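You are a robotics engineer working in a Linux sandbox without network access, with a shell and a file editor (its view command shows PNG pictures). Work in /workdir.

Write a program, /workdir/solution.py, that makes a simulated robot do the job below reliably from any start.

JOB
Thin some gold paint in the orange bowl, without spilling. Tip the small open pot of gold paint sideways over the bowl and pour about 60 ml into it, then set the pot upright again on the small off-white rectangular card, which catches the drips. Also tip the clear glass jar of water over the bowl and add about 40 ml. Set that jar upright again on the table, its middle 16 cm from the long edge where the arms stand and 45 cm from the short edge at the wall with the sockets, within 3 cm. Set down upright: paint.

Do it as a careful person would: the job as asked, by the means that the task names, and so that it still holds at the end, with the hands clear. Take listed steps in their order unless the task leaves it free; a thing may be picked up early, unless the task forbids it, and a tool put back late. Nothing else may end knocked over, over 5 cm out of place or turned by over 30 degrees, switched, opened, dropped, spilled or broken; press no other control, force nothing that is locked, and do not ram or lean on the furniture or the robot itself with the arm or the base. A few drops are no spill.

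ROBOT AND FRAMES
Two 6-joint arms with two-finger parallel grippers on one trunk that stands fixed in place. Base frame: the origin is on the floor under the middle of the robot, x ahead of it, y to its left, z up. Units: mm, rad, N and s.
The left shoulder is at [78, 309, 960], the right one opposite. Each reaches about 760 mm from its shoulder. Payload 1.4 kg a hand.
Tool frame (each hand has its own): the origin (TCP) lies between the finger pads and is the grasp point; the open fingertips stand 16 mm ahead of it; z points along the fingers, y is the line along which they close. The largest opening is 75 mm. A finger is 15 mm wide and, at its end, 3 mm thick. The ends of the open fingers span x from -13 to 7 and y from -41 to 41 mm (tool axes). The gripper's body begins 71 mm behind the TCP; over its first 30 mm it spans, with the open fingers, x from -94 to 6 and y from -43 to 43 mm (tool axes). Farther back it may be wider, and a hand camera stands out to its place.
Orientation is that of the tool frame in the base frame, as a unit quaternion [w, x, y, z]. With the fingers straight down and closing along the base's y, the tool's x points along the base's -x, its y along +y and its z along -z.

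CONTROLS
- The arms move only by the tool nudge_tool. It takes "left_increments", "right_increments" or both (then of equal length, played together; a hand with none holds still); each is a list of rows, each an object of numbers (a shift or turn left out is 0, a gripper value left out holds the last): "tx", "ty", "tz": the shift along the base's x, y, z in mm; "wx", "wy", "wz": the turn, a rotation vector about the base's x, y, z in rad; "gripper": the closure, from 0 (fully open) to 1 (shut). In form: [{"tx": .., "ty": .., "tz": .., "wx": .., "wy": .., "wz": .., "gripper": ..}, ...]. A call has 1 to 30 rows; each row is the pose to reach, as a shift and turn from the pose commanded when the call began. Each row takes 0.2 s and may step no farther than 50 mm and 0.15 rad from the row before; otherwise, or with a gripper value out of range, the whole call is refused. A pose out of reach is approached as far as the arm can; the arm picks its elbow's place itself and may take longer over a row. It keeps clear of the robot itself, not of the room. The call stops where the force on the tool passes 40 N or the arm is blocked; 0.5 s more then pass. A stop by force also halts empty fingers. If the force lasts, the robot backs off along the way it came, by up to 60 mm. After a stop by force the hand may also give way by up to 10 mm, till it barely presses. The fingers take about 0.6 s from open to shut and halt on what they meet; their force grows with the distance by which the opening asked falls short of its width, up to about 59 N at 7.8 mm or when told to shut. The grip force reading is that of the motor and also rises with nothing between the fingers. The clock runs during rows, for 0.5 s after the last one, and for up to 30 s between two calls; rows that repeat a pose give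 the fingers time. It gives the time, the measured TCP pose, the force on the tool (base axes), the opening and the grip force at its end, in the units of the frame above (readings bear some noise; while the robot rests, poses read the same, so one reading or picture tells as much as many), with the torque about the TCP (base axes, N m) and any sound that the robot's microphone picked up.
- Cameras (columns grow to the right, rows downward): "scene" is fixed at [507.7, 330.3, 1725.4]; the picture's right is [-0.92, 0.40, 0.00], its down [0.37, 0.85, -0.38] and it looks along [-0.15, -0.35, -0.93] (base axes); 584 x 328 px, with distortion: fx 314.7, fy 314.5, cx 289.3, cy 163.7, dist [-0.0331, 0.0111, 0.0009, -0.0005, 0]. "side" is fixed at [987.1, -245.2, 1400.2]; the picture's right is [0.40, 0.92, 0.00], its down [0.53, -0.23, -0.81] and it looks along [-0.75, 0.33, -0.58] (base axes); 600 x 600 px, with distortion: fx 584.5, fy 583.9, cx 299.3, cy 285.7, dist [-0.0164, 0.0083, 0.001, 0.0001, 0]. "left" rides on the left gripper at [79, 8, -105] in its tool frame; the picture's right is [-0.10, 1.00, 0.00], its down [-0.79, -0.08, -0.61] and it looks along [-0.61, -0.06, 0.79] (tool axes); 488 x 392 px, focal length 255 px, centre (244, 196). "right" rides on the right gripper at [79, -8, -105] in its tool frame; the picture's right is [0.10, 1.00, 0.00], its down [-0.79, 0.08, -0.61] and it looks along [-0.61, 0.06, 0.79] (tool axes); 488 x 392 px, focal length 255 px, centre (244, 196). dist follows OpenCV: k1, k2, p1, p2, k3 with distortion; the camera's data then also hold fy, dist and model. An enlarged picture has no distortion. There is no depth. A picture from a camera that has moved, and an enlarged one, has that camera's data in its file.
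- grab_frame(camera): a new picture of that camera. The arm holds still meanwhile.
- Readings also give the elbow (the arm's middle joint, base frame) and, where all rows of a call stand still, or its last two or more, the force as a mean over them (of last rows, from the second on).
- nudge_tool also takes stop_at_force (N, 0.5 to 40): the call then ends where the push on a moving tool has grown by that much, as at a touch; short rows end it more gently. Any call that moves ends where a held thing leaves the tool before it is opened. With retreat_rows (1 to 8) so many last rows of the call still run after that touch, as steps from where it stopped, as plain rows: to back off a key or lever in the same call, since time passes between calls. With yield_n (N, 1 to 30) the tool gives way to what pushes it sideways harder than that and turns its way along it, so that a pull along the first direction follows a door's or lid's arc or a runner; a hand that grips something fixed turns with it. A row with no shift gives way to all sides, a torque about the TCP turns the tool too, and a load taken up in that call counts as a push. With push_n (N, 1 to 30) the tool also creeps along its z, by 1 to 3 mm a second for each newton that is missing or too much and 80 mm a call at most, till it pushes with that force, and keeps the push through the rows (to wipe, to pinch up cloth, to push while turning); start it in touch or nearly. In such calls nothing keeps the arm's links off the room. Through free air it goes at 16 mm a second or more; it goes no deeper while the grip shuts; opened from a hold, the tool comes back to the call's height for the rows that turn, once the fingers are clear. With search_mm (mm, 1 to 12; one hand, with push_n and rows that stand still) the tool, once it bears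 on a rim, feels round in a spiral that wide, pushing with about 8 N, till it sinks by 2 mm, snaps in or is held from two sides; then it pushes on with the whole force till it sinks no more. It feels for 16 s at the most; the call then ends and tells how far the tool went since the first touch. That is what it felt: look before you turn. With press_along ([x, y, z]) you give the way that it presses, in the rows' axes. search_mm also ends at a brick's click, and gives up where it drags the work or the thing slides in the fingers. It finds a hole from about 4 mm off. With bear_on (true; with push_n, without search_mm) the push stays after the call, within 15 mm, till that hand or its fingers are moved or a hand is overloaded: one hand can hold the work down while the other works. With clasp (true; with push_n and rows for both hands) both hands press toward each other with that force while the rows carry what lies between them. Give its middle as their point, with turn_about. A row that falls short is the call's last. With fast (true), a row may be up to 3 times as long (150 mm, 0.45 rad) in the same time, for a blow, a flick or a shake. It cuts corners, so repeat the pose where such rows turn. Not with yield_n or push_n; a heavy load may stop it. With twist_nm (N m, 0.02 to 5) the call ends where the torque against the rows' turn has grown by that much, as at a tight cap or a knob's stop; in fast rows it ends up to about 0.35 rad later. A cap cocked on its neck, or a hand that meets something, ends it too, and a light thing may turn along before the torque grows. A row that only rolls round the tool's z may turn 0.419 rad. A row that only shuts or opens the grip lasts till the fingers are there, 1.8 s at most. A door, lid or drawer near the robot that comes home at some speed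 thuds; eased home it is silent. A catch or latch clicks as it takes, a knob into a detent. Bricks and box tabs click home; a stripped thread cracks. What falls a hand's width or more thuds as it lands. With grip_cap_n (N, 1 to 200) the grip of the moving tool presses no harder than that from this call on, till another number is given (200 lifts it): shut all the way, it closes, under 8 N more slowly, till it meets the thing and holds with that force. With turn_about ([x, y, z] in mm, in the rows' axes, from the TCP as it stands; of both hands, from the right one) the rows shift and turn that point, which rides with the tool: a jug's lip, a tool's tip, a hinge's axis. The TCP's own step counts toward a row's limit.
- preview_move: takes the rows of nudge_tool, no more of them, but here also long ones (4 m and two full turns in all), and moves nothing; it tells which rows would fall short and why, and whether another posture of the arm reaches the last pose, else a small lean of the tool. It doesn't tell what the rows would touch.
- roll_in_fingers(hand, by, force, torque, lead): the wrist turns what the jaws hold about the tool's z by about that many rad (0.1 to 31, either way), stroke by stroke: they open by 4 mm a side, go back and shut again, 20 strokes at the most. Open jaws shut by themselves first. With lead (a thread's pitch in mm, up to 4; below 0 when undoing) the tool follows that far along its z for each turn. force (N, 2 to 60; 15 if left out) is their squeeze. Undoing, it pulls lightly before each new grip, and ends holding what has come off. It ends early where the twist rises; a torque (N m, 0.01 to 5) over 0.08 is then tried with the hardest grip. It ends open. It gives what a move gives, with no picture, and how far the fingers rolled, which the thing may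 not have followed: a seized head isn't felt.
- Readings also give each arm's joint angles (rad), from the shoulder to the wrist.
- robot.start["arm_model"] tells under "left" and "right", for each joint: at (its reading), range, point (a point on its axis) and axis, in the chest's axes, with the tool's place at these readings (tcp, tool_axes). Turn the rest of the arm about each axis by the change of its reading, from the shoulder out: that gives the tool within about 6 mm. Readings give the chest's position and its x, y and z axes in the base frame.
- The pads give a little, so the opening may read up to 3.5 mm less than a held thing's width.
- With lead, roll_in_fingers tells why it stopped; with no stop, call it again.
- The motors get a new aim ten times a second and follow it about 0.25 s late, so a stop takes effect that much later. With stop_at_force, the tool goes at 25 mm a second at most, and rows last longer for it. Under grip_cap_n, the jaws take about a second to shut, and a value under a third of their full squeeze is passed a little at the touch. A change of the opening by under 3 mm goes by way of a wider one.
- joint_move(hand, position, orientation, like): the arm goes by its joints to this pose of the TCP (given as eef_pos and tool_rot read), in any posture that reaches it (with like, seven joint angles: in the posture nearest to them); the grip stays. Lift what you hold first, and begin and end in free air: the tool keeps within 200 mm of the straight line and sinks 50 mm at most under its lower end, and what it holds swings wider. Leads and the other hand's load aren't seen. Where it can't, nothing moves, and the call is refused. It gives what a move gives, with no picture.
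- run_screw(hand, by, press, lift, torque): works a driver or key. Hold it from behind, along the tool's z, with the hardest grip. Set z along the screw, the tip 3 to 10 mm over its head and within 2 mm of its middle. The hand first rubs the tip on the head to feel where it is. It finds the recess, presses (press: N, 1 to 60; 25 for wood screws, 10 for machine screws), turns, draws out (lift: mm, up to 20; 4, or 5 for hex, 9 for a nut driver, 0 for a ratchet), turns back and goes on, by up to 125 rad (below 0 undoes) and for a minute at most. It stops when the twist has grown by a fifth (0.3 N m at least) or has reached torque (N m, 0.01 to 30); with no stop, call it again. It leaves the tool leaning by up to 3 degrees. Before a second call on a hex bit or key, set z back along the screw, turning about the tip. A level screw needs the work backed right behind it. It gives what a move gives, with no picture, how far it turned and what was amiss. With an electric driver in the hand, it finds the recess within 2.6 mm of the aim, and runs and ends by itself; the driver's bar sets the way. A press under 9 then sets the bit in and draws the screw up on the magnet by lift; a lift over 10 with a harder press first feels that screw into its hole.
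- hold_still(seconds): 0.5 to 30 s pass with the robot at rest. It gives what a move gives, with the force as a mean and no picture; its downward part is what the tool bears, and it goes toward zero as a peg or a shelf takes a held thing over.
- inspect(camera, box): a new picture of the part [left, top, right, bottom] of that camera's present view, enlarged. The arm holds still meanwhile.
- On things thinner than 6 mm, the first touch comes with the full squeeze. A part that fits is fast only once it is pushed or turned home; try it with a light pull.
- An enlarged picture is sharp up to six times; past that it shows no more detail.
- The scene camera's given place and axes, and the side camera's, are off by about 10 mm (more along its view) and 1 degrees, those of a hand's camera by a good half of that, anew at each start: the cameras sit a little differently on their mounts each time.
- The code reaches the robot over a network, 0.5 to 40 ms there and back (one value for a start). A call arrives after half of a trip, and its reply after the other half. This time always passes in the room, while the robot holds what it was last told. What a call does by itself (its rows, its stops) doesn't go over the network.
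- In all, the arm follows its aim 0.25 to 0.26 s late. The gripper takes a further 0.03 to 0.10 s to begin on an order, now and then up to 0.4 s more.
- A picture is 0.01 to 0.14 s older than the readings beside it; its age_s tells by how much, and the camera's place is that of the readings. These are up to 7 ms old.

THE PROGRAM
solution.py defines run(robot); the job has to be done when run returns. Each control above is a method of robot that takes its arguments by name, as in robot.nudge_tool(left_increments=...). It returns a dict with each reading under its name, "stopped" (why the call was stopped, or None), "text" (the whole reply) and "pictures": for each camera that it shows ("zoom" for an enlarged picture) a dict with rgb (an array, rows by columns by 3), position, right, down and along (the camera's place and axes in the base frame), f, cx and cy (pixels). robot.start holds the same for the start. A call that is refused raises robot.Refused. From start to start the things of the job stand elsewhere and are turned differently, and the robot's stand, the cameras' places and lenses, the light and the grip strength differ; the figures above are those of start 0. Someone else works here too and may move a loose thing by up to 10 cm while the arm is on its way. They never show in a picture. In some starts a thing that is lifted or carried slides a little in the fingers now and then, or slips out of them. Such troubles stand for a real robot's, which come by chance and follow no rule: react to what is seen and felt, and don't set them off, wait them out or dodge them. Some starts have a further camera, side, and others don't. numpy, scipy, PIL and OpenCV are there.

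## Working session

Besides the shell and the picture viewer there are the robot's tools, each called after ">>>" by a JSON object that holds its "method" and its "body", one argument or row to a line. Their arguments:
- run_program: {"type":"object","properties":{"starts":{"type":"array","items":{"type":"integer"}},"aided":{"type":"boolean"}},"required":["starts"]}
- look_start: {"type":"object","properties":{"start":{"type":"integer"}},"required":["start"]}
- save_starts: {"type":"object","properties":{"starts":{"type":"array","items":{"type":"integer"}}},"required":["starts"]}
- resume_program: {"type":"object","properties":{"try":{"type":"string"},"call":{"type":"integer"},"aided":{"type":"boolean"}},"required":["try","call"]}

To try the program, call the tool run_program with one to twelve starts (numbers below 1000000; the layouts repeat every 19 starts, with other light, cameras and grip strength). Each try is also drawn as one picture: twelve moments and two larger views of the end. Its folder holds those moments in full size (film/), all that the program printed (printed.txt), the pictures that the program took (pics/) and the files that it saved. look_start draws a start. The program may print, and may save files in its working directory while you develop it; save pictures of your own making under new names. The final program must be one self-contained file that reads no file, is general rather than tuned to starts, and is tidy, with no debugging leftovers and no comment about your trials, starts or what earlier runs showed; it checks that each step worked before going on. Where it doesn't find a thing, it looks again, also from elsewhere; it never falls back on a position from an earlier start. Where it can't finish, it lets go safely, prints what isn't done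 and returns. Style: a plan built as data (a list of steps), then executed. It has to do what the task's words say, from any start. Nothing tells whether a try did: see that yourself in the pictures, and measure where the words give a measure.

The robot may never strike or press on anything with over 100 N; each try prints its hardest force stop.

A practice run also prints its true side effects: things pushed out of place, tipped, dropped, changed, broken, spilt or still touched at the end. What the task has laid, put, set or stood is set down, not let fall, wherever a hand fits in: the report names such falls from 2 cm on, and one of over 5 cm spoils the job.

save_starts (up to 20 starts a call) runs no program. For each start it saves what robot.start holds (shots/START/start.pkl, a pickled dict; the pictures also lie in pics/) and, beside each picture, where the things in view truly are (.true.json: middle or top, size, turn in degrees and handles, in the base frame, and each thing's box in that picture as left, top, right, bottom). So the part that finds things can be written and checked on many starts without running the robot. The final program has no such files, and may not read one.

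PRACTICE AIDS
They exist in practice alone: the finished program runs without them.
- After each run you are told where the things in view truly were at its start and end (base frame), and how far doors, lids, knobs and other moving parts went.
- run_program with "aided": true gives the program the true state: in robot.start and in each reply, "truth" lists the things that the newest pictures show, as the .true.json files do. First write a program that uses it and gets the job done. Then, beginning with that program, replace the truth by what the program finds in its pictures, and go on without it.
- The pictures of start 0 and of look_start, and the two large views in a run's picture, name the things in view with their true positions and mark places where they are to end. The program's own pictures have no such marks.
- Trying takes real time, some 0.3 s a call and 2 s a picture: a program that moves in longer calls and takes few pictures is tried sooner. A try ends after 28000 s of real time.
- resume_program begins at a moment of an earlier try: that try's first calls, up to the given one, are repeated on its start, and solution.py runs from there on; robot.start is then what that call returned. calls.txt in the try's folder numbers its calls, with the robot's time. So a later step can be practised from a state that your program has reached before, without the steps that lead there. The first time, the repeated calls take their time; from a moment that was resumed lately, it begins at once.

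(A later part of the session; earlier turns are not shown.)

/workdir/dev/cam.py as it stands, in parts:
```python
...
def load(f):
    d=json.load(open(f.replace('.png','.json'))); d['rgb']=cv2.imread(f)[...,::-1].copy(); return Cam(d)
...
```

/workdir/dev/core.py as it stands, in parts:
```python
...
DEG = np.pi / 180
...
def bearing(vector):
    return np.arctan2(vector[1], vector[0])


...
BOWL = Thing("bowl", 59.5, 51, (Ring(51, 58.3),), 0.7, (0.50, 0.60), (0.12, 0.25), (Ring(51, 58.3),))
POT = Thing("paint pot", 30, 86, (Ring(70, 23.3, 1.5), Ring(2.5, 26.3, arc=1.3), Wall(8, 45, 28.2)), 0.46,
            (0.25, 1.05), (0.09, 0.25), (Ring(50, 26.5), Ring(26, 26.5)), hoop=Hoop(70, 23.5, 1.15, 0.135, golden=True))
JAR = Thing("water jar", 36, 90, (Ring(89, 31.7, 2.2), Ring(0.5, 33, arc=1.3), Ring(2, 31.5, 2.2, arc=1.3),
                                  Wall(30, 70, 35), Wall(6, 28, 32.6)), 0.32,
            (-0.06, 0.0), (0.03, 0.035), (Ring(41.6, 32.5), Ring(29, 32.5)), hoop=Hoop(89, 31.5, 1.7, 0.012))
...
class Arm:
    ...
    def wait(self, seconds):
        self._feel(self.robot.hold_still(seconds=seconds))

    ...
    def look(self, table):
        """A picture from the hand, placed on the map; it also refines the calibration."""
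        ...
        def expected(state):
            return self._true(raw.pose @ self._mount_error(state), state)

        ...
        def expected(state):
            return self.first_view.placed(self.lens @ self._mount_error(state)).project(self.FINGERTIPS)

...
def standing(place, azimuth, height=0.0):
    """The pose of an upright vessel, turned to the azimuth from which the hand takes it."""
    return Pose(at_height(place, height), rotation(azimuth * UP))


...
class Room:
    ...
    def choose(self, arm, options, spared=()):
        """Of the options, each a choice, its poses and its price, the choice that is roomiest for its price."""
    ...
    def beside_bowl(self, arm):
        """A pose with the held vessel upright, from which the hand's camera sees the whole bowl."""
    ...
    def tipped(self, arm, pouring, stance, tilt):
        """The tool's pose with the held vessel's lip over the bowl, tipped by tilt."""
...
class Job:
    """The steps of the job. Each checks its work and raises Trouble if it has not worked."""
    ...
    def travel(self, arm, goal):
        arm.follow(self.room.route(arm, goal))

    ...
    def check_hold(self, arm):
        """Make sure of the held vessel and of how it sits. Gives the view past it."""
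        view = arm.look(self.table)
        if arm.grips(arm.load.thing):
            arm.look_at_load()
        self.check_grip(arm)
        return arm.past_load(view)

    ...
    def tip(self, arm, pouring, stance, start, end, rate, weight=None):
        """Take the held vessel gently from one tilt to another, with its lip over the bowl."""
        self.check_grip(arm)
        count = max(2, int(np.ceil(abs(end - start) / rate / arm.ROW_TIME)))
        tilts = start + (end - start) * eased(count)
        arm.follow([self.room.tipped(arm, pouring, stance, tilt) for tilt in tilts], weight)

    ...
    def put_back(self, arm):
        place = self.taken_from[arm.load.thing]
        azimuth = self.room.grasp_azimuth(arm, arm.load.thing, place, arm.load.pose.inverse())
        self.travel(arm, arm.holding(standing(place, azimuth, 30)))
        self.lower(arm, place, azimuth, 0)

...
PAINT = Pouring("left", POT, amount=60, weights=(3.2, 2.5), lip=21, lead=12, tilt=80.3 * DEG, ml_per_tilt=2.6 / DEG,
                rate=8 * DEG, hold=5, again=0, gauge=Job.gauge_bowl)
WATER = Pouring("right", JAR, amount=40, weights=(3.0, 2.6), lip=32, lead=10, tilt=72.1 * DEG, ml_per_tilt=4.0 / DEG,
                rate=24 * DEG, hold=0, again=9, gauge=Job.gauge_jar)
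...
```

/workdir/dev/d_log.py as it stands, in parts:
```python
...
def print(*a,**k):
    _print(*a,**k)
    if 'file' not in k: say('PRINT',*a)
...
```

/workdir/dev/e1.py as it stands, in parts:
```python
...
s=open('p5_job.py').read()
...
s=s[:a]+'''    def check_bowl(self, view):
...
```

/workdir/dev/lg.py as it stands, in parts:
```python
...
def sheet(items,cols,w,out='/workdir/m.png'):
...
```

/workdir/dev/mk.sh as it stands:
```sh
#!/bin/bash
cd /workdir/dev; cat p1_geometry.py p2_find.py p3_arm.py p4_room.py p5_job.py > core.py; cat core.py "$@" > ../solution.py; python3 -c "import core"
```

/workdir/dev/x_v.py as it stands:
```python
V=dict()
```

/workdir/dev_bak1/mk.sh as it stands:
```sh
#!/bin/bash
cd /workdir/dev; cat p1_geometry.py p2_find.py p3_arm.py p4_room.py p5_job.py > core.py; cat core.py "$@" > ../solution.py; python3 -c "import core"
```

View /workdir/m1.png

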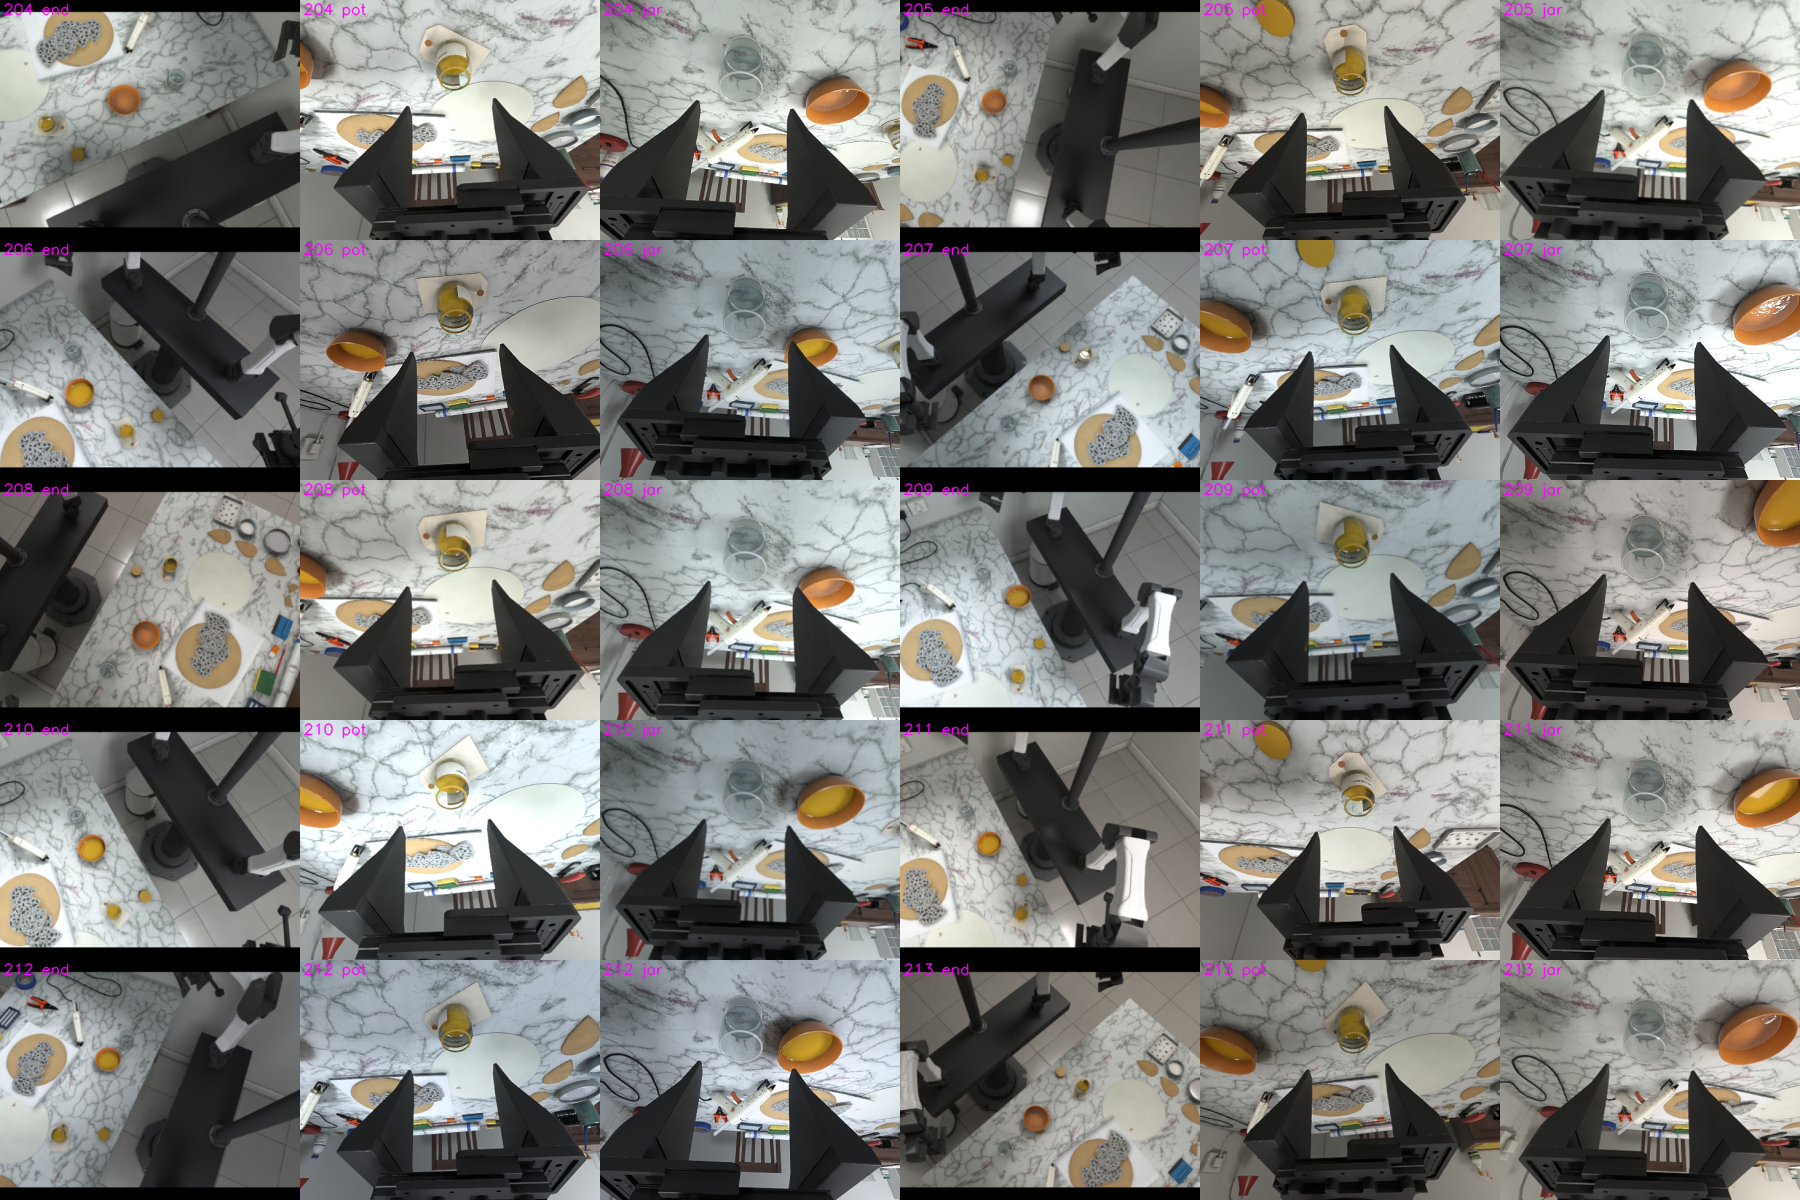

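View /workdir/runs/058_start213/film.png

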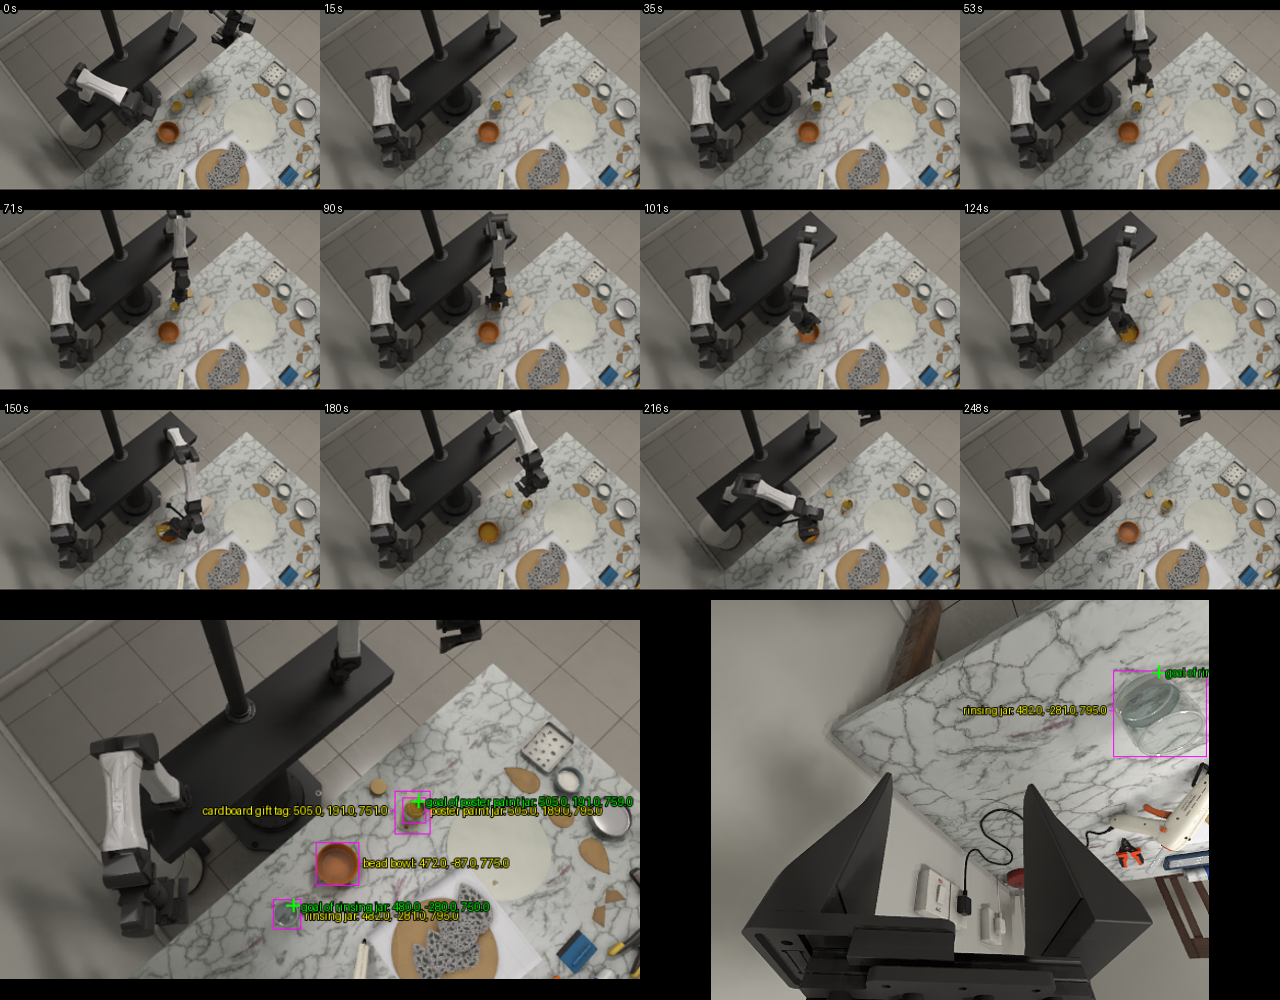

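```bash
cd /workdir/dev; cat t_pale.py | head -40; echo ----; cat x_dump.py; echo ----; cat x_paint.py; echo ----; cat t_remeasure.py; ls ../runs/058_start213/pics | tr '\n' ' '
```

```text
import glob,cv2,numpy as np,sys
from lg import sheet
items=[]
for s in sys.argv[1:]:
    d=glob.glob(f'../runs/*_start{s}')[-1]
    fs=sorted(glob.glob(d+'/pics/*_right.png'))
    for f in [fs[0]]+fs[-5:]:
        items.append((s+' '+f.split('/')[-1][:3],cv2.imread(f)[...,::-1].copy()))
sheet(items,6,310)
----
import numpy as np
def run(robot):
    s=robot.start; p=np.array(s['left_eef_pos'])
    goal=np.array([440.,330.,960.]); shift=goal-p; up=np.array([0,0,shift[2]])
    row=lambda t,w=(0,0,0):dict(zip(('tx','ty','tz','wx','wy','wz'),map(float,[*t,*w])))
    robot.nudge_tool(left_increments=[row(up*k/6) for k in range(1,7)]+[row(up+(shift-up)*k/22) for k in range(1,23)])
    w,x,y,z=s['left_tool_rot']; fwd=np.array([2*(x*z+w*y),2*(y*z-w*x)]); az=np.arctan2(fwd[1],fwd[0])
    for aside in (60,-60,75,-75,45,-45,90,-90,30,-30):
        a=az+np.radians(aside); axis=np.array([-np.sin(a),np.cos(a),0])
        rows=[row((0,0,0),axis*np.radians(110)*k/28) for k in range(1,29)]
        t=robot.preview_move(left_increments=rows)['text']
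        if 'would fall short' not in t: break
        last=t
    else: print(last); return
    r=robot.nudge_tool(left_increments=rows); robot.hold_still(seconds=30); r=robot.hold_still(seconds=20)
    print(aside,r['left_finger_gap'],t[-80:])
----

def true_of(name='poster paint jar'):
    return ([t for t in (CUR.get('truth') or []) if t['name']==name] or [None])[0]
def snap(job,arm,tag):
    raw=View(job.robot.grab_frame(camera=arm.side)['pictures'][arm.side])
    finger=arm.FINGER+[0,arm.read('finger_gap')/2,0]; raw.free=~arm._hidden([finger,finger*[1,-1,1],arm.RAIL])
    v=raw.placed(arm.pose@arm.mount); keep(tag,v,arm,mount=tuple(arm.mount),joints=arm.joints); return v
def zoom(job,arm,tag,point,half):
    m=arm.first_view.placed(arm.pose@arm.mount).project(point)
    box=np.r_[m-half,m+half].astype(int); box=np.clip(box,0,[488,392,488,392]).tolist()
    z=View(job.robot.inspect(camera=arm.side,box=box)['pictures']['zoom']).placed(arm.pose@arm.mount); keep(tag,z,arm,mount=tuple(arm.mount))
_wait=Arm.wait
def wait(arm,seconds):
    _wait(arm,seconds)
    if seconds==PAINT.hold:
        job=CUR['job']; snap(job,arm,'full'); zoom(job,arm,'fullzoom',arm.held.apply(50*UP),np.array([110,88])); t=true_of()
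        print('full: believed %.1f true %s'%(arm.held.tilt/DEG,t and t['tilt']))
Arm.wait=wait
def measured_pour(self,pouring):
    self.pick_up(pouring); arm=self.arms['left']
    def gauge(tag):
        g=pouring.gauge(self,arm); snap(self,arm,tag)
        zoom(self,arm,tag+'pot',arm.held.apply(28*UP),np.array([75,60])); zoom(self,arm,tag+'bowl',self.room.places[BOWL].p+30*UP,np.array([90,72])); return g
    if V.get('base'): return
    before=gauge('before'); farthest=self.let_flow(arm,pouring); e0=self.expected[POT]
    poured=gauge('after')-before; self.expected[POT]=pouring.let_out((farthest@arm.load.pose).tilt)
    due=self.next_pour(pouring,poured)
    print('before %.0f gauge %.0f expected %.1f then %.1f top-up %s'%(before,poured,e0,self.expected[POT],due and round(due.amount)))
def dump(self):
    arm=self.arms['left']; pouring=PAINT._replace(tilt=102*DEG); real=self.room.places[BOWL]; self.room.places[BOWL._replace(name='real bowl')]=real
    self.room.places[BOWL]=standing(np.array([self.room.front.point[0]+110,400.,0]),0,)
    options=[]
    for turn in range(-60,61,12):
        for aside in (-45,45,-54,54,-63,63,-35,35,25,-25):
            st=bearing(self.room.places[BOWL].p-arm.foot)+turn*DEG,aside*DEG
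            options.append((st,[self.room.tipped(arm,pouring,st,t*DEG) for t in (0,30,60,90,112)],0.2*(turn*DEG)**2+(abs(aside)-45)**2/700))
    st=self.room.choose(arm,options,(BOWL,))
    self.travel(arm,self.room.tipped(arm,pouring,st,0)); self.tip(arm,pouring,st,0,110*DEG,18*DEG); arm.wait(25)
    snap(self,arm,'dumped'); t=true_of(); print('dump tilt',t and t['tilt'])
PLAN=[PLAN[0],PLAN[1],PLAN[2],PLAN[3],('pour',measured_pour,PAINT),('dump',dump)]
----
import glob,json,sys,cv2,numpy as np,os,warnings,pickle
warnings.simplefilter('ignore')
sys.path.insert(0,'/workdir')
from solution import *
from multiprocessing import Pool
def pic(f):
    d=json.load(open(f[:-4]+'.json')) if os.path.exists(f[:-4]+'.json') else json.load(open(os.path.dirname(f)+'/000_'+f.split('_')[-1][:-4]+'.json'))
    d['rgb']=cv2.imread(f)[...,::-1].copy(); return View(d)
def handmask(v):
    dark=(v.rgb.max(-1)<70).astype(np.uint8); n,l=cv2.connectedComponents(dark)
    m=np.isin(l,[k for k in np.unique(l[-3:]) if k>0]).astype(np.uint8)
    v.free=~(cv2.dilate(cv2.morphologyEx(m,cv2.MORPH_CLOSE,np.ones((15,15))),np.ones((9,9)))>0); return v
def one(d):
    cv2.setNumThreads(1)
    fs=sorted(glob.glob(d+'/pics/*.png'))
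    k=[i for i,f in enumerate(fs) if f.endswith('scene.png')][1]
    top=top_view(pic(fs[k]),[pic(f) for f in fs[k+1:k+10]])
    lean=TableMap(top).lean([handmask(pic(d+f'/pics/000_{s}.png')) for s in('left','right')])
    top=top.placed(top.pose.moved(lean)); T=TableMap(top)
    spots=plane_grid(TableMap.CORNER,np.array(TableMap.SHAPE)//4,step=4).reshape(-1,3); spots=spots[(spots[:,0]<700)&(abs(spots[:,1])<350)]
    bowl=search(top,BOWL,spots)
    lefts=[f for f in fs if f.endswith('left.png')]; rights=[f for f in fs if f.endswith('right.png')]
    over=[f for f in rights if f>lefts[-1]]
    out=[];ims=[]
    for name,f in(('paint',over[0]),('end',rights[-1])):
        v=handmask(pic(f)); r=T.locate(v,True)
        if r is None: out.append(f'{name} unplaced'); continue
        v=v.placed(r[0]); s=fit(v,BOWL.parts,bowl,on_table(BOWL),18)
        s3=fit(v,BOWL.parts,s.pose,np.eye(6)[:3],3)
        out.append('%s %.0f / %.0f (score %.2f dz %.1f)'%(name,bowl_content(v,s.pose),bowl_content(v,s3.pose),s.score,s3.pose.p[2]-750))
        ims.append((name,v,s.pose,s3.pose))
    pickle.dump(ims,open('/tmp/rm_'+d.split('start')[-1]+'.pkl','wb'))
    said=[w for w in open(d+'/printed.txt').read().split() if w.isdigit()]
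    return d.split('start')[-1],said,out
if __name__=='__main__':
    ds=sorted(sum((glob.glob('../runs/'+a+'_*') for a in sys.argv[1:]),[]))
    with Pool(4) as p:
        for s,said,out in p.imap(one,ds): print(s,said,' | '.join(out),flush=True)
000_left.json 000_left.png 000_right.json 000_right.png 000_scene.json 000_scene.png 000_side.json 000_side.png 004_scene.json 004_scene.png 005_zoom.json 005_zoom.png 006_zoom.json 006_zoom.png 007_zoom.json 007_zoom.png 008_zoom.json 008_zoom.png 009_zoom.json 009_zoom.png 010_zoom.json 010_zoom.png 011_zoom.json 011_zoom.png 012_zoom.json 012_zoom.png 013_zoom.json 013_zoom.png 014_right.json 014_right.png 017_right.json 017_right.png 019_right.json 019_right.png 025_left.json 025_left.png 027_left.json 027_left.png 030_left.json 030_left.png 032_left.json 032_left.png 034_left.json 034_left.png 038_left.json 038_left.png 039_zoom.json 039_zoom.png 050_left.json 050_left.png 053_left.json 053_left.png 055_left.json 055_left.png 057_left.json 057_left.png 061_left.json 061_left.png 062_zoom.json 062_zoom.png 073_left.json 073_left.png 076_left.json 076_left.png 078_left.json 078_left.png 080_left.json 080_left.png 084_left.json 084_left.png 085_zoom.json 085_zoom.png 088_left.json 088_left.png 089_zoom.json 089_zoom.png 092_left.json 092_left.png 093_zoom.json 093_zoom.png 096_left.json 096_left.png 097_zoom.json 097_zoom.png 099_left.json 099_left.png 100_zoom.json 100_zoom.png 112_left.json 112_left.png 113_zoom.json 113_zoom.png 116_left.json 116_left.png 117_zoom.json 117_zoom.png 120_left.json 120_left.png 121_zoom.json 121_zoom.png 132_left.json 132_left.png 133_zoom.json 133_zoom.png 135_left.json 135_left.png 136_zoom.json 136_zoom.png 138_left.json 138_left.png 139_zoom.json 139_zoom.png 148_left.json 148_left.png 151_right.json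 151_right.png 154_right.json 154_right.png 156_right.json 156_right.png 158_right.json 158_right.png 160_right.json 160_right.png 164_right.json 164_right.png 165_zoom.json 165_zoom.png 168_right.json 168_right.png 169_zoom.json 169_zoom.png 170_right.json 170_right.png 171_zoom.json 171_zoom.png 173_right.json 173_right.png 174_zoom.json 174_zoom.png 177_right.json 177_right.png 178_zoom.json 178_zoom.png 186_right.json 186_right.png 187_zoom.json 187_zoom.png 189_right.json 189_right.png 190_zoom.json 190_zoom.png 198_right.json 198_right.png 
```

```bash
cd /workdir/dev; PYTHONDONTWRITEBYTECODE=1 python3 t_remeasure.py 058; python3 - <<'E'
import cv2
from lg import sheet
d='../runs/058_start213/pics/'
sheet([(f[:3],cv2.imread(d+f+'.png')[...,::-1].copy()) for f in '038_left 050_left 061_left 073_left 092_left 112_left 132_left 151_right 198_right'.split()],3,560)
E
```

```text
204 ['52', '38'] paint 72 / 72 (score 0.98 dz -0.4) | end 93 / 93 (score 0.99 dz 0.0)
205 ['62', '40'] paint 72 / 72 (score 0.99 dz -0.2) | end 109 / 109 (score 0.98 dz 0.0)
206 ['60', '43'] paint 66 / 70 (score 0.98 dz 0.4) | end 99 / 97 (score 0.97 dz 0.0)
207 ['64', '43'] paint 64 / 66 (score 0.97 dz 0.0) | end 105 / 105 (score 0.98 dz 0.0)
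208 ['64', '39'] paint 60 / 82 (score 0.96 dz -0.6) | end 97 / 97 (score 0.98 dz 0.0)
209 ['62', '41'] paint 76 / 76 (score 0.98 dz -0.2) | end 115 / 117 (score 0.66 dz 0.0)
210 ['62', '38'] paint 80 / 80 (score 0.98 dz 0.0) | end 121 / 123 (score 0.97 dz -0.8)
211 ['58', '36'] paint 64 / 64 (score 0.97 dz 0.0) | end 103 / 103 (score 0.98 dz 0.0)
212 ['51', '40'] paint 57 / 68 (score 0.91 dz -5.0) | end 99 / 111 (score 0.89 dz -5.0)
213 ['8', '8', '50', '37'] paint 64 / 64 (score 0.98 dz 0.0) | end 95 / 95 (score 0.98 dz 0.0)
```

View /workdir/m.png

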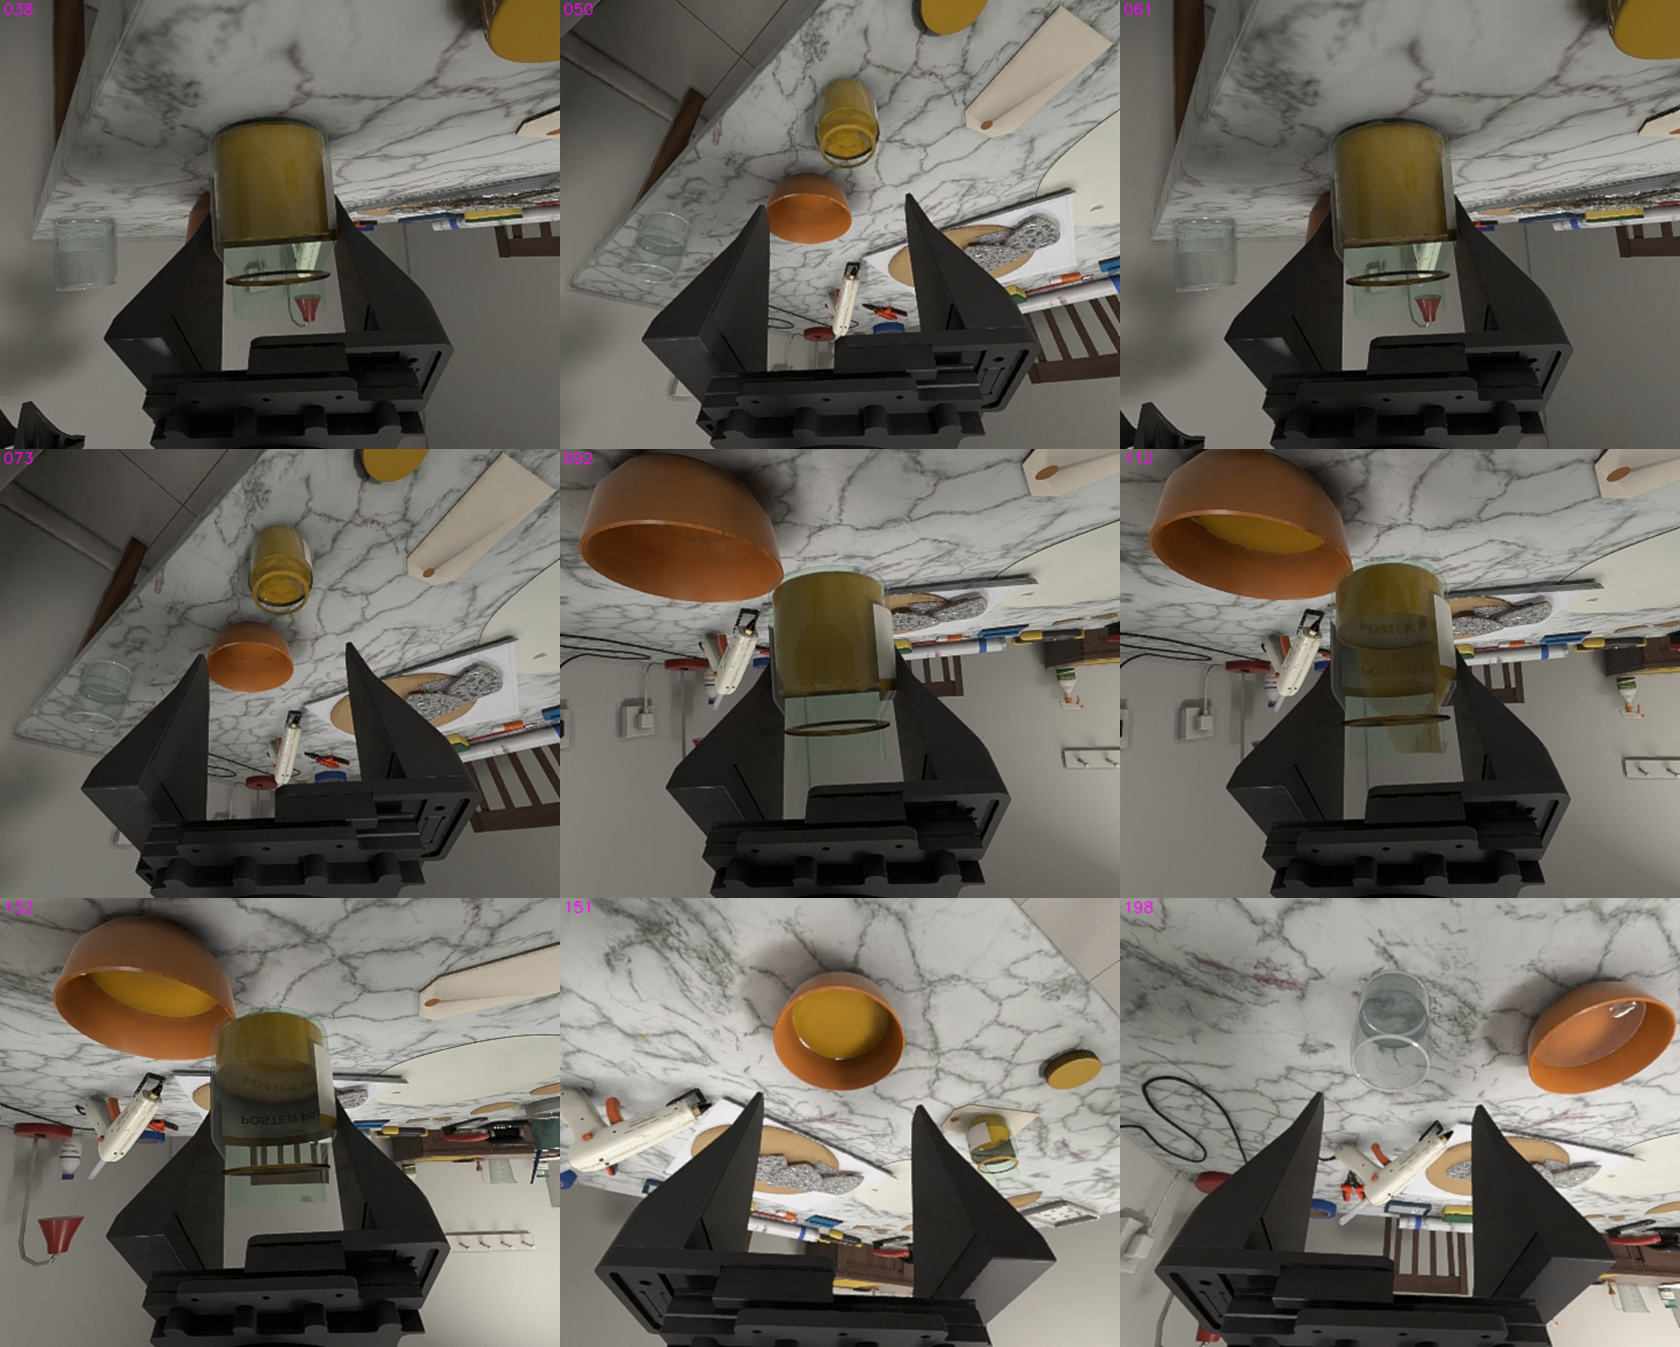

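```bash
cd /workdir/dev; cat t_mix.py; echo ---; cat x_water.py; echo ---; cat x_res.py res.sh; echo ---; cat t_pl2.py | head -60; ls -lt | head -40; ls ../runs | sed 's/_start.*//' | uniq -c | tr '\n' ' '
```

```text
from lg import *
import sys
items=[]
for run in sys.argv[1:]:
    L=load(run)
    pick=[i for i,l in enumerate(L) if l.get('tool') is not None and l['side']=='right' and l['load'] and 'pour' in l['tag'] and 'pick_up' not in l['tag']]
    for i in pick[-1:]:
        l=L[i]; v=l['view']; c=at_height(l['places']['bowl'][0],30); u,w=v.project(c); h=int(70*v.f/np.linalg.norm(c-v.pose.p))
        items.append((f'{run} {i}',cv2.getRectSubPix(v.rgb,(2*h,2*h),(float(u),float(w)))))
sheet(items,6,230)
---

def true_of(name='rinsing jar'):
    return ([t for t in (CUR.get('truth') or []) if t['name']==name] or [None])[0]
_tip=Job.tip
def tip(self,arm,pouring,stance,start,end,rate,weight=None):
    _tip(self,arm,pouring,stance,start,end,rate,weight)
    if pouring.vessel is JAR:
        r=self.robot.grab_frame(camera='right'); t=true_of()
        print('tilt asked %.1f believed %.1f true %s'%(end/DEG,arm.held.tilt/DEG,t and t['tilt']),'stance',np.round(np.array(stance)/DEG)); say(t,arm.joints-arm.target)
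Job.tip=tip
---

import pickle, types
def restore(robot,start):
    st=pickle.load(open(f'/workdir/runs/025_start{start}/state.pkl','rb'))
    fake=types.SimpleNamespace(start=st['start'])
    job=Job(fake); job.robot=robot
    vars(job.calibration).update(st['cal'])
    job.table=TableMap.__new__(TableMap); vars(job.table).update(st['table'])
    job.room.places={t:Pose(*st['places'][t.name]) for t in THINGS if t.name in st['places']}
    job.room.front,job.room.wall=Edge(*st['front']),Edge(*st['wall'])
    arm=job.arms['right']; arm.robot=robot; arm.reply=robot.start; arm.aim=Pose(*st['aim']); arm.target=st['target']; arm.trim=st['trim']; arm.weight=st['weight']
    arm.load=Load(JAR,Pose(*st['load'])); arm.placed_views=9; arm.knows_fingertips=True
    return job,arm,st
def run(robot):
    job,arm,st=restore(robot,V['start']); stance=st['stance']; P=WATER._replace(lead=V.get('lead',WATER.lead),tilt=V.get('T',WATER.tilt/DEG)*DEG)
    if V.get('table'): job.room.places[BOWL]=job.room.places[BOWL].shifted(np.array([-60,-130,0.]))
    job.hold_upright(arm); arm.trim*=0; arm.wait(1); g0=job.gauge_jar(arm); print('before %.1f'%-g0)
    def aim(arm,pouring):
        job.travel(arm,job.room.tipped(arm,pouring,stance,0)); arm.make_up_lag(0.5); job.tip(arm,pouring,stance,0,LOOK_TILT,18*DEG); job.check_hold(arm); return stance
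    job.aim_at_bowl=aim
    cut=job.cut_flow
    def cut_flow(*a):
        if V.get('peek'): robot.grab_frame(camera='side')
        t0=arm.reply['time_s']; got=arm.held.tilt; cut(*a); print('got %.1f back %.1f'%(got/DEG,arm.reply['time_s']-t0))
    job.cut_flow=cut_flow
    for due in [P]+[P.topped_up(t) for t in V.get('more',[])]:
        job.let_flow(arm,due); print('expected %.1f gauge %.1f'%(job.expected[JAR],job.gauge_jar(arm)-g0))
    if not V.get('table'):
        arm.go(job.room.tipped(arm,P,stance,LOOK_TILT),speed=60); robot.grab_frame(camera='right')
#!/bin/bash
cd /workdir/dev; echo "V=dict($1)" > x_v.py; ./mk.sh x_v.py x_res.py
---
from lg import *
import sys,glob,re
items=[]
for f in sorted(sum([glob.glob(f'../runs/{a}_*') for a in sys.argv[1:]],[])):
    run=f.split('/')[-1]; L=load(run)
    J=[i for i,l in enumerate(L) if l['side']=='left' and l['load'] and l['tag']!='rim' and ('gauge' in l['tag'])]
    if len(J)<2: continue
    i=J[-1]; l=L[i]; v=l['view']; r=L[i+1]; h0=Pose(*r['load'][1]); h=slide(r['view'],POT.hoop,h0,h0.inverse().p); held=l['tool']@h
    px=v.project(held.apply(22*UP)).astype(int); x0,y0=px-(70,60); k=2.2
    im=cv2.resize(v.rgb[y0:y0+120,x0:x0+140],None,fx=k,fy=k,interpolation=cv2.INTER_CUBIC)
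    im=(255*(im/np.percentile(im,90)).clip(0,1)**0.8).astype(np.uint8)
    dots(im,(v.project(held.apply(24*UP)+26.5*unit_circle(20))-(x0,y0)+0.5)*k-0.5,(255,0,0),20)
    e=bearing(v.pose.p-held.p)
    dots(im,(v.project(held.apply(4.7*UP)+26.5*np.array([heading(e+t*DEG) for t in (-60,-30,0,30,60)]))-(x0,y0)+0.5)*k-0.5,(0,0,255),20)
    c=bowl_content(v,fit(v,BOWL.parts,Pose(*l['places']['bowl']),on_table(BOWL),6).pose)
    items.append((f'{run[2:3]} {run[9:]} {c:.0f}',im))
sheet(items,6,308)
total 20228
-rw-r--r-- 1 agent agent    68948 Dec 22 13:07 core.py
-rw-r--r-- 1 agent agent    20108 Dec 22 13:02 p5_job.py
-rw-r--r-- 1 agent agent     8812 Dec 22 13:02 p4_room.py
-rw-r--r-- 1 agent agent     2327 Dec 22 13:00 t_st5.py
-rw-r--r-- 1 agent agent    12038 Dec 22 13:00 p1_geometry.py
-rw-r--r-- 1 agent agent     1080 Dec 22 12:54 t_st4.py
-rw-r--r-- 1 agent agent      603 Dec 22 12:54 x_neck.py
-rw-r--r-- 1 agent agent    15055 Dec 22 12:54 p3_arm.py
-rw-r--r-- 1 agent agent      519 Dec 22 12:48 x_water.py
-rw-r--r-- 1 agent agent     2233 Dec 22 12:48 t_200.py
-rw-r--r-- 1 agent agent     2231 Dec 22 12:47 t_jarend.py
-rw-r--r-- 1 agent agent        9 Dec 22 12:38 x_v.py
-rw-r--r-- 1 agent agent     1735 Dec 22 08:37 t_s10.py
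-rw-r--r-- 1 agent agent    12935 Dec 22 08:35 p2_find.py
-rw-r--r-- 1 agent agent     1128 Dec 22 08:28 t_s9.py
-rw-r--r-- 1 agent agent     1546 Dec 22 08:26 e10.py
-rw-r--r-- 1 agent agent     1099 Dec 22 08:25 t_s8.py
-rw-r--r-- 1 agent agent      846 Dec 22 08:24 mk_jars.py
-rw-r--r-- 1 agent agent     2107 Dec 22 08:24 e9.py
-rw-r--r-- 1 agent agent     3386 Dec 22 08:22 t_s7.py
-rw-r--r-- 1 agent agent     2164 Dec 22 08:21 t_s6.py
-rw-r--r-- 1 agent agent      813 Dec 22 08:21 t_s5.py
-rw-r--r-- 1 agent agent     1526 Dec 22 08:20 t_s4.py
-rw-r--r-- 1 agent agent     1268 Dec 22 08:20 t_s3.py
-rw-r--r-- 1 agent agent     1492 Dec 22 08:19 mk_pots.py
-rw-r--r-- 1 agent agent      847 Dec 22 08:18 t_s2.py
-rw-r--r-- 1 agent agent      584 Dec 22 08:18 t_s1.py
-rw-r--r-- 1 agent agent     2671 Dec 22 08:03 x_paint.py
-rw-r--r-- 1 agent agent     4623 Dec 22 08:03 d_log.py
-rw-r--r-- 1 agent agent      978 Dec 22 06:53 x_dump.py
-rw-r--r-- 1 agent agent      785 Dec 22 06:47 t_remeasure2.py
-rw-r--r-- 1 agent agent     2228 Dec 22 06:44 t_remeasure.py
-rw-r--r-- 1 agent agent      307 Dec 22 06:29 t_pale.py
-rw-r--r-- 1 agent agent      956 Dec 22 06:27 t_pud2.py
-rw-r--r-- 1 agent agent      458 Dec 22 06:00 x_table.py
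-rw-r--r-- 1 agent agent      957 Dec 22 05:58 t_st3.py
-rw-r--r-- 1 agent agent     1386 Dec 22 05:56 t_st2.py
-rw-r--r-- 1 agent agent     2633 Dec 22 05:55 t_b6.py
-rw-r--r-- 1 agent agent     1450 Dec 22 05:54 t_b5.py
      1 002       1 003       3 005       1 006       1 007      12 008       4 009       6 010       6 011       6 012       6 013       8 014       6 015       5 016       6 017       6 018       6 019       4 020       4 021      10 022       9 023       1 024       4 025       1 026       1 027       1 028       1 029       1 030       1 031       1 032       1 033       1 034       1 035       1 036       1 037       1 038       1 039      10 040       8 041      10 042       9 043       1 044       1 045       1 046       1 047       1 048       1 049       3 050       6 051       3 052       8 053      10 054       4 055       3 056       2 057      10 058 
```

```bash
cd /workdir/dev; cat > x_true.py <<'E'

def true_of(v):
    return ([t for t in (CUR.get('truth') or []) if t['name']=={POT:'poster paint jar',JAR:'rinsing jar'}[v]] or [None])[0]
_flow=Job.let_flow
def flow(self,arm,p):
    r=_flow(self,arm,p); CUR.setdefault(p.vessel,[]).append('%.1f>%.1f'%(p.tilt/DEG,(r@arm.load.pose).tilt/DEG)); return r
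Job.let_flow=flow
_next=Job.next_pour
def nxt(self,p,poured):
    if p.vessel in self.expected: CUR[p.vessel].append('g%.0f e%.0f'%(poured,self.expected[p.vessel]))
    return _next(self,p,poured)
Job.next_pour=nxt
def dump(self,pouring,y,wait):
    arm=self.arms[pouring.side]; real=self.room.places[BOWL]; key=BOWL._replace(name='real bowl'); self.room.places[key]=real
    if pouring is WATER and not V.get('base'):
        self.travel(arm,self.room.beside_bowl(arm)); arm.look(self.table)
    pouring=pouring._replace(tilt=102*DEG)
    self.room.places[BOWL]=standing(np.array([self.room.front.point[0]+110,y,0]),0,)
    options=[]
    for turn in range(-60,61,12):
        for aside in (-45,45,-54,54,-63,63,-35,35,25,-25):
            st=bearing(self.room.places[BOWL].p-arm.foot)+turn*DEG,aside*DEG,0
            options.append((st,[self.room.tipped(arm,pouring,st,t*DEG) for t in (0,30,60,90,112)],0.2*(turn*DEG)**2+(abs(aside)-45)**2/700))
    st=self.room.choose(arm,options,(BOWL,))
    self.travel(arm,self.room.tipped(arm,pouring,st,0)); self.tip(arm,pouring,st,0,110*DEG,18*DEG); arm.wait(wait)
    print(*CUR.get(pouring.vessel,[]))
    self.tip(arm,pouring,st,110*DEG,0,25*DEG,2.0); self.room.places[BOWL]=self.room.places.pop(key)
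    if pouring.side=='left': self.check_hold(arm); self.put_back(arm)
PLAN=PLAN[:5]+[('dump',dump,PAINT,420.,25)]+PLAN[6:10]+[('dump',dump,WATER,-400.,8)]
if V.get('base'): PLAN=[s for s in PLAN if not s[0].startswith('pour')]
E
echo "V=dict(base=1)" > x_v.py; ./mk.sh x_v.py d_log.py x_true.py
```

```text
(no output)
```

>>> {"method": "run_program", "body": {
  "starts": [204,210],
  "aided": true
}}

```text
start 204: the program ran to its end; ended at 197 s after 110 calls; force stops 0; side effects: spilled 236 ml or g; rinse jar is still touched; something was spilt; picture: runs/059_start204/film.png
truly, at the start (base frame, mm): poster paint jar middle [428.0, 214.0, 793.0], turned -33.0 degrees; bead bowl middle [441.0, 29.0, 775.0], turned -14.0 degrees; cardboard gift tag middle [474.0, 327.0, 751.0], turned 62.0 degrees; rinsing jar middle [322.0, -144.0, 795.0], turned 113.0 degrees; craft table front top [395.0, 120.0, 750.0], turned -90.0 degrees; lid middle [330.0, 270.0, 757.0], turned -90.0 degrees
truly, at the end (base frame, mm): poster paint jar middle [427.0, 217.0, 793.0], turned -39.0 degrees; bead bowl middle [441.0, 29.0, 775.0], turned -14.0 degrees; cardboard gift tag middle [474.0, 327.0, 751.0], turned 62.0 degrees; rinsing jar middle [369.0, -414.0, 895.0], turned 58.0 degrees; craft table front top [395.0, 120.0, 750.0], turned -90.0 degrees; socket switch middle [602.0, -608.0, 920.0], turned to 0.0 degrees (shut 0.0, open 16.0); lid middle [330.0, 270.0, 757.0], turned -90.0 degrees; glue gun plug middle [690.0, -607.0, 920.0], turned 180.0 degrees; loaded glue stick middle [703.0, -187.0, 868.0], turned 124.0 degrees; glue gun middle [681.0, -154.0, 778.0], turned 124.0 degrees; glue gun trigger middle [689.0, -166.0, 794.0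], turned to -0.0 degrees (shut 0.0, open 16.0); glue gun stand middle [643.0, -92.0, 766.0], turned to -0.0 degrees (shut 0.0, open 135.0)
truly, parts that move: socket switch turns from 0 (shut) to 16 (open) degrees: 0 at the start, 0 to 0 on the way, 0 at the end; glue gun stand turns from 0 (shut) to 135 (open) degrees: -0 at the start, -0 to -0 on the way, -0 at the end; glue gun trigger turns from 0 (shut) to 16 (open) degrees: -0 at the start, -0 to -0 on the way, -0 at the end
Trouble in the step 'pick up the paint pot': the left arm stopped short: stopped in row 8 (left hand): the held thing left the tool; the commanded pose is now the measured one.
Trouble in the step 'pick up the paint pot': the left arm stopped short: stopped in row 8 (left hand): the held thing left the tool; the commanded pose is now the measured one.


Done.

start 210: the program ran to its end; ended at 160 s after 75 calls; force stops 0; side effects: spilled 237 ml or g; rinse jar is still touched; something was spilt; picture: runs/059_start210/film.png
truly, at the start (base frame, mm): poster paint jar middle [568.0, 73.0, 793.0], turned 158.0 degrees; bead bowl middle [535.0, -65.0, 775.0], turned 96.0 degrees; cardboard gift tag middle [574.0, 214.0, 751.0], turned 110.0 degrees; rinsing jar middle [410.0, -217.0, 795.0], turned 32.0 degrees; craft table front top [495.0, 70.0, 750.0], turned -90.0 degrees; lid middle [430.0, 220.0, 757.0], turned -90.0 degrees
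truly, at the end (base frame, mm): poster paint jar middle [568.0, 75.0, 793.0], turned 160.0 degrees; bead bowl middle [535.0, -65.0, 775.0], turned 96.0 degrees; cardboard gift tag middle [574.0, 214.0, 751.0], turned 110.0 degrees; rinsing jar middle [480.0, -378.0, 902.0], turned -47.0 degrees; craft table front top [495.0, 70.0, 750.0], turned -90.0 degrees; glue gun switch middle [775.0, -228.0, 839.0], slid to -0.0 (shut 0.0, open 9.0); loaded glue stick middle [803.0, -237.0, 868.0], turned 124.0 degrees; socket switch middle [702.0, -658.0, 920.0], turned to 0.0 degrees (shut 0.0, open 16.0); glue gun middle [781.0, -204.0, 778.0], turned 124.0 degrees; glue gun trigger middle [789.0, -217.0, 794.0], turned to -0.0 degrees (shut 0.0, open 16.0); glue gun stand middle [743.0, -143.0, 766.0], turned to -0.0 degrees (shut 0.0, open 135.0); glue gun plug middle [790.0, -657.0, 920.0], turned 180.0 degrees; lid middle [430.0, 220.0, 757.0], turned -90.0 degrees
truly, parts that move: socket switch turns from 0 (shut) to 16 (open) degrees: 0 at the start, 0 to 0 on the way, 0 at the end; glue gun switch slides from 0 (shut) to 9 (open) mm: -0 at the start, -0 to -0 on the way, -0 at the end; glue gun trigger turns from 0 (shut) to 16 (open) degrees: -0 at the start, -0 to -0 on the way, -0 at the end; glue gun stand turns from 0 (shut) to 135 (open) degrees: -0 at the start, -0 to -0 on the way, -0 at the end


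Done.
```

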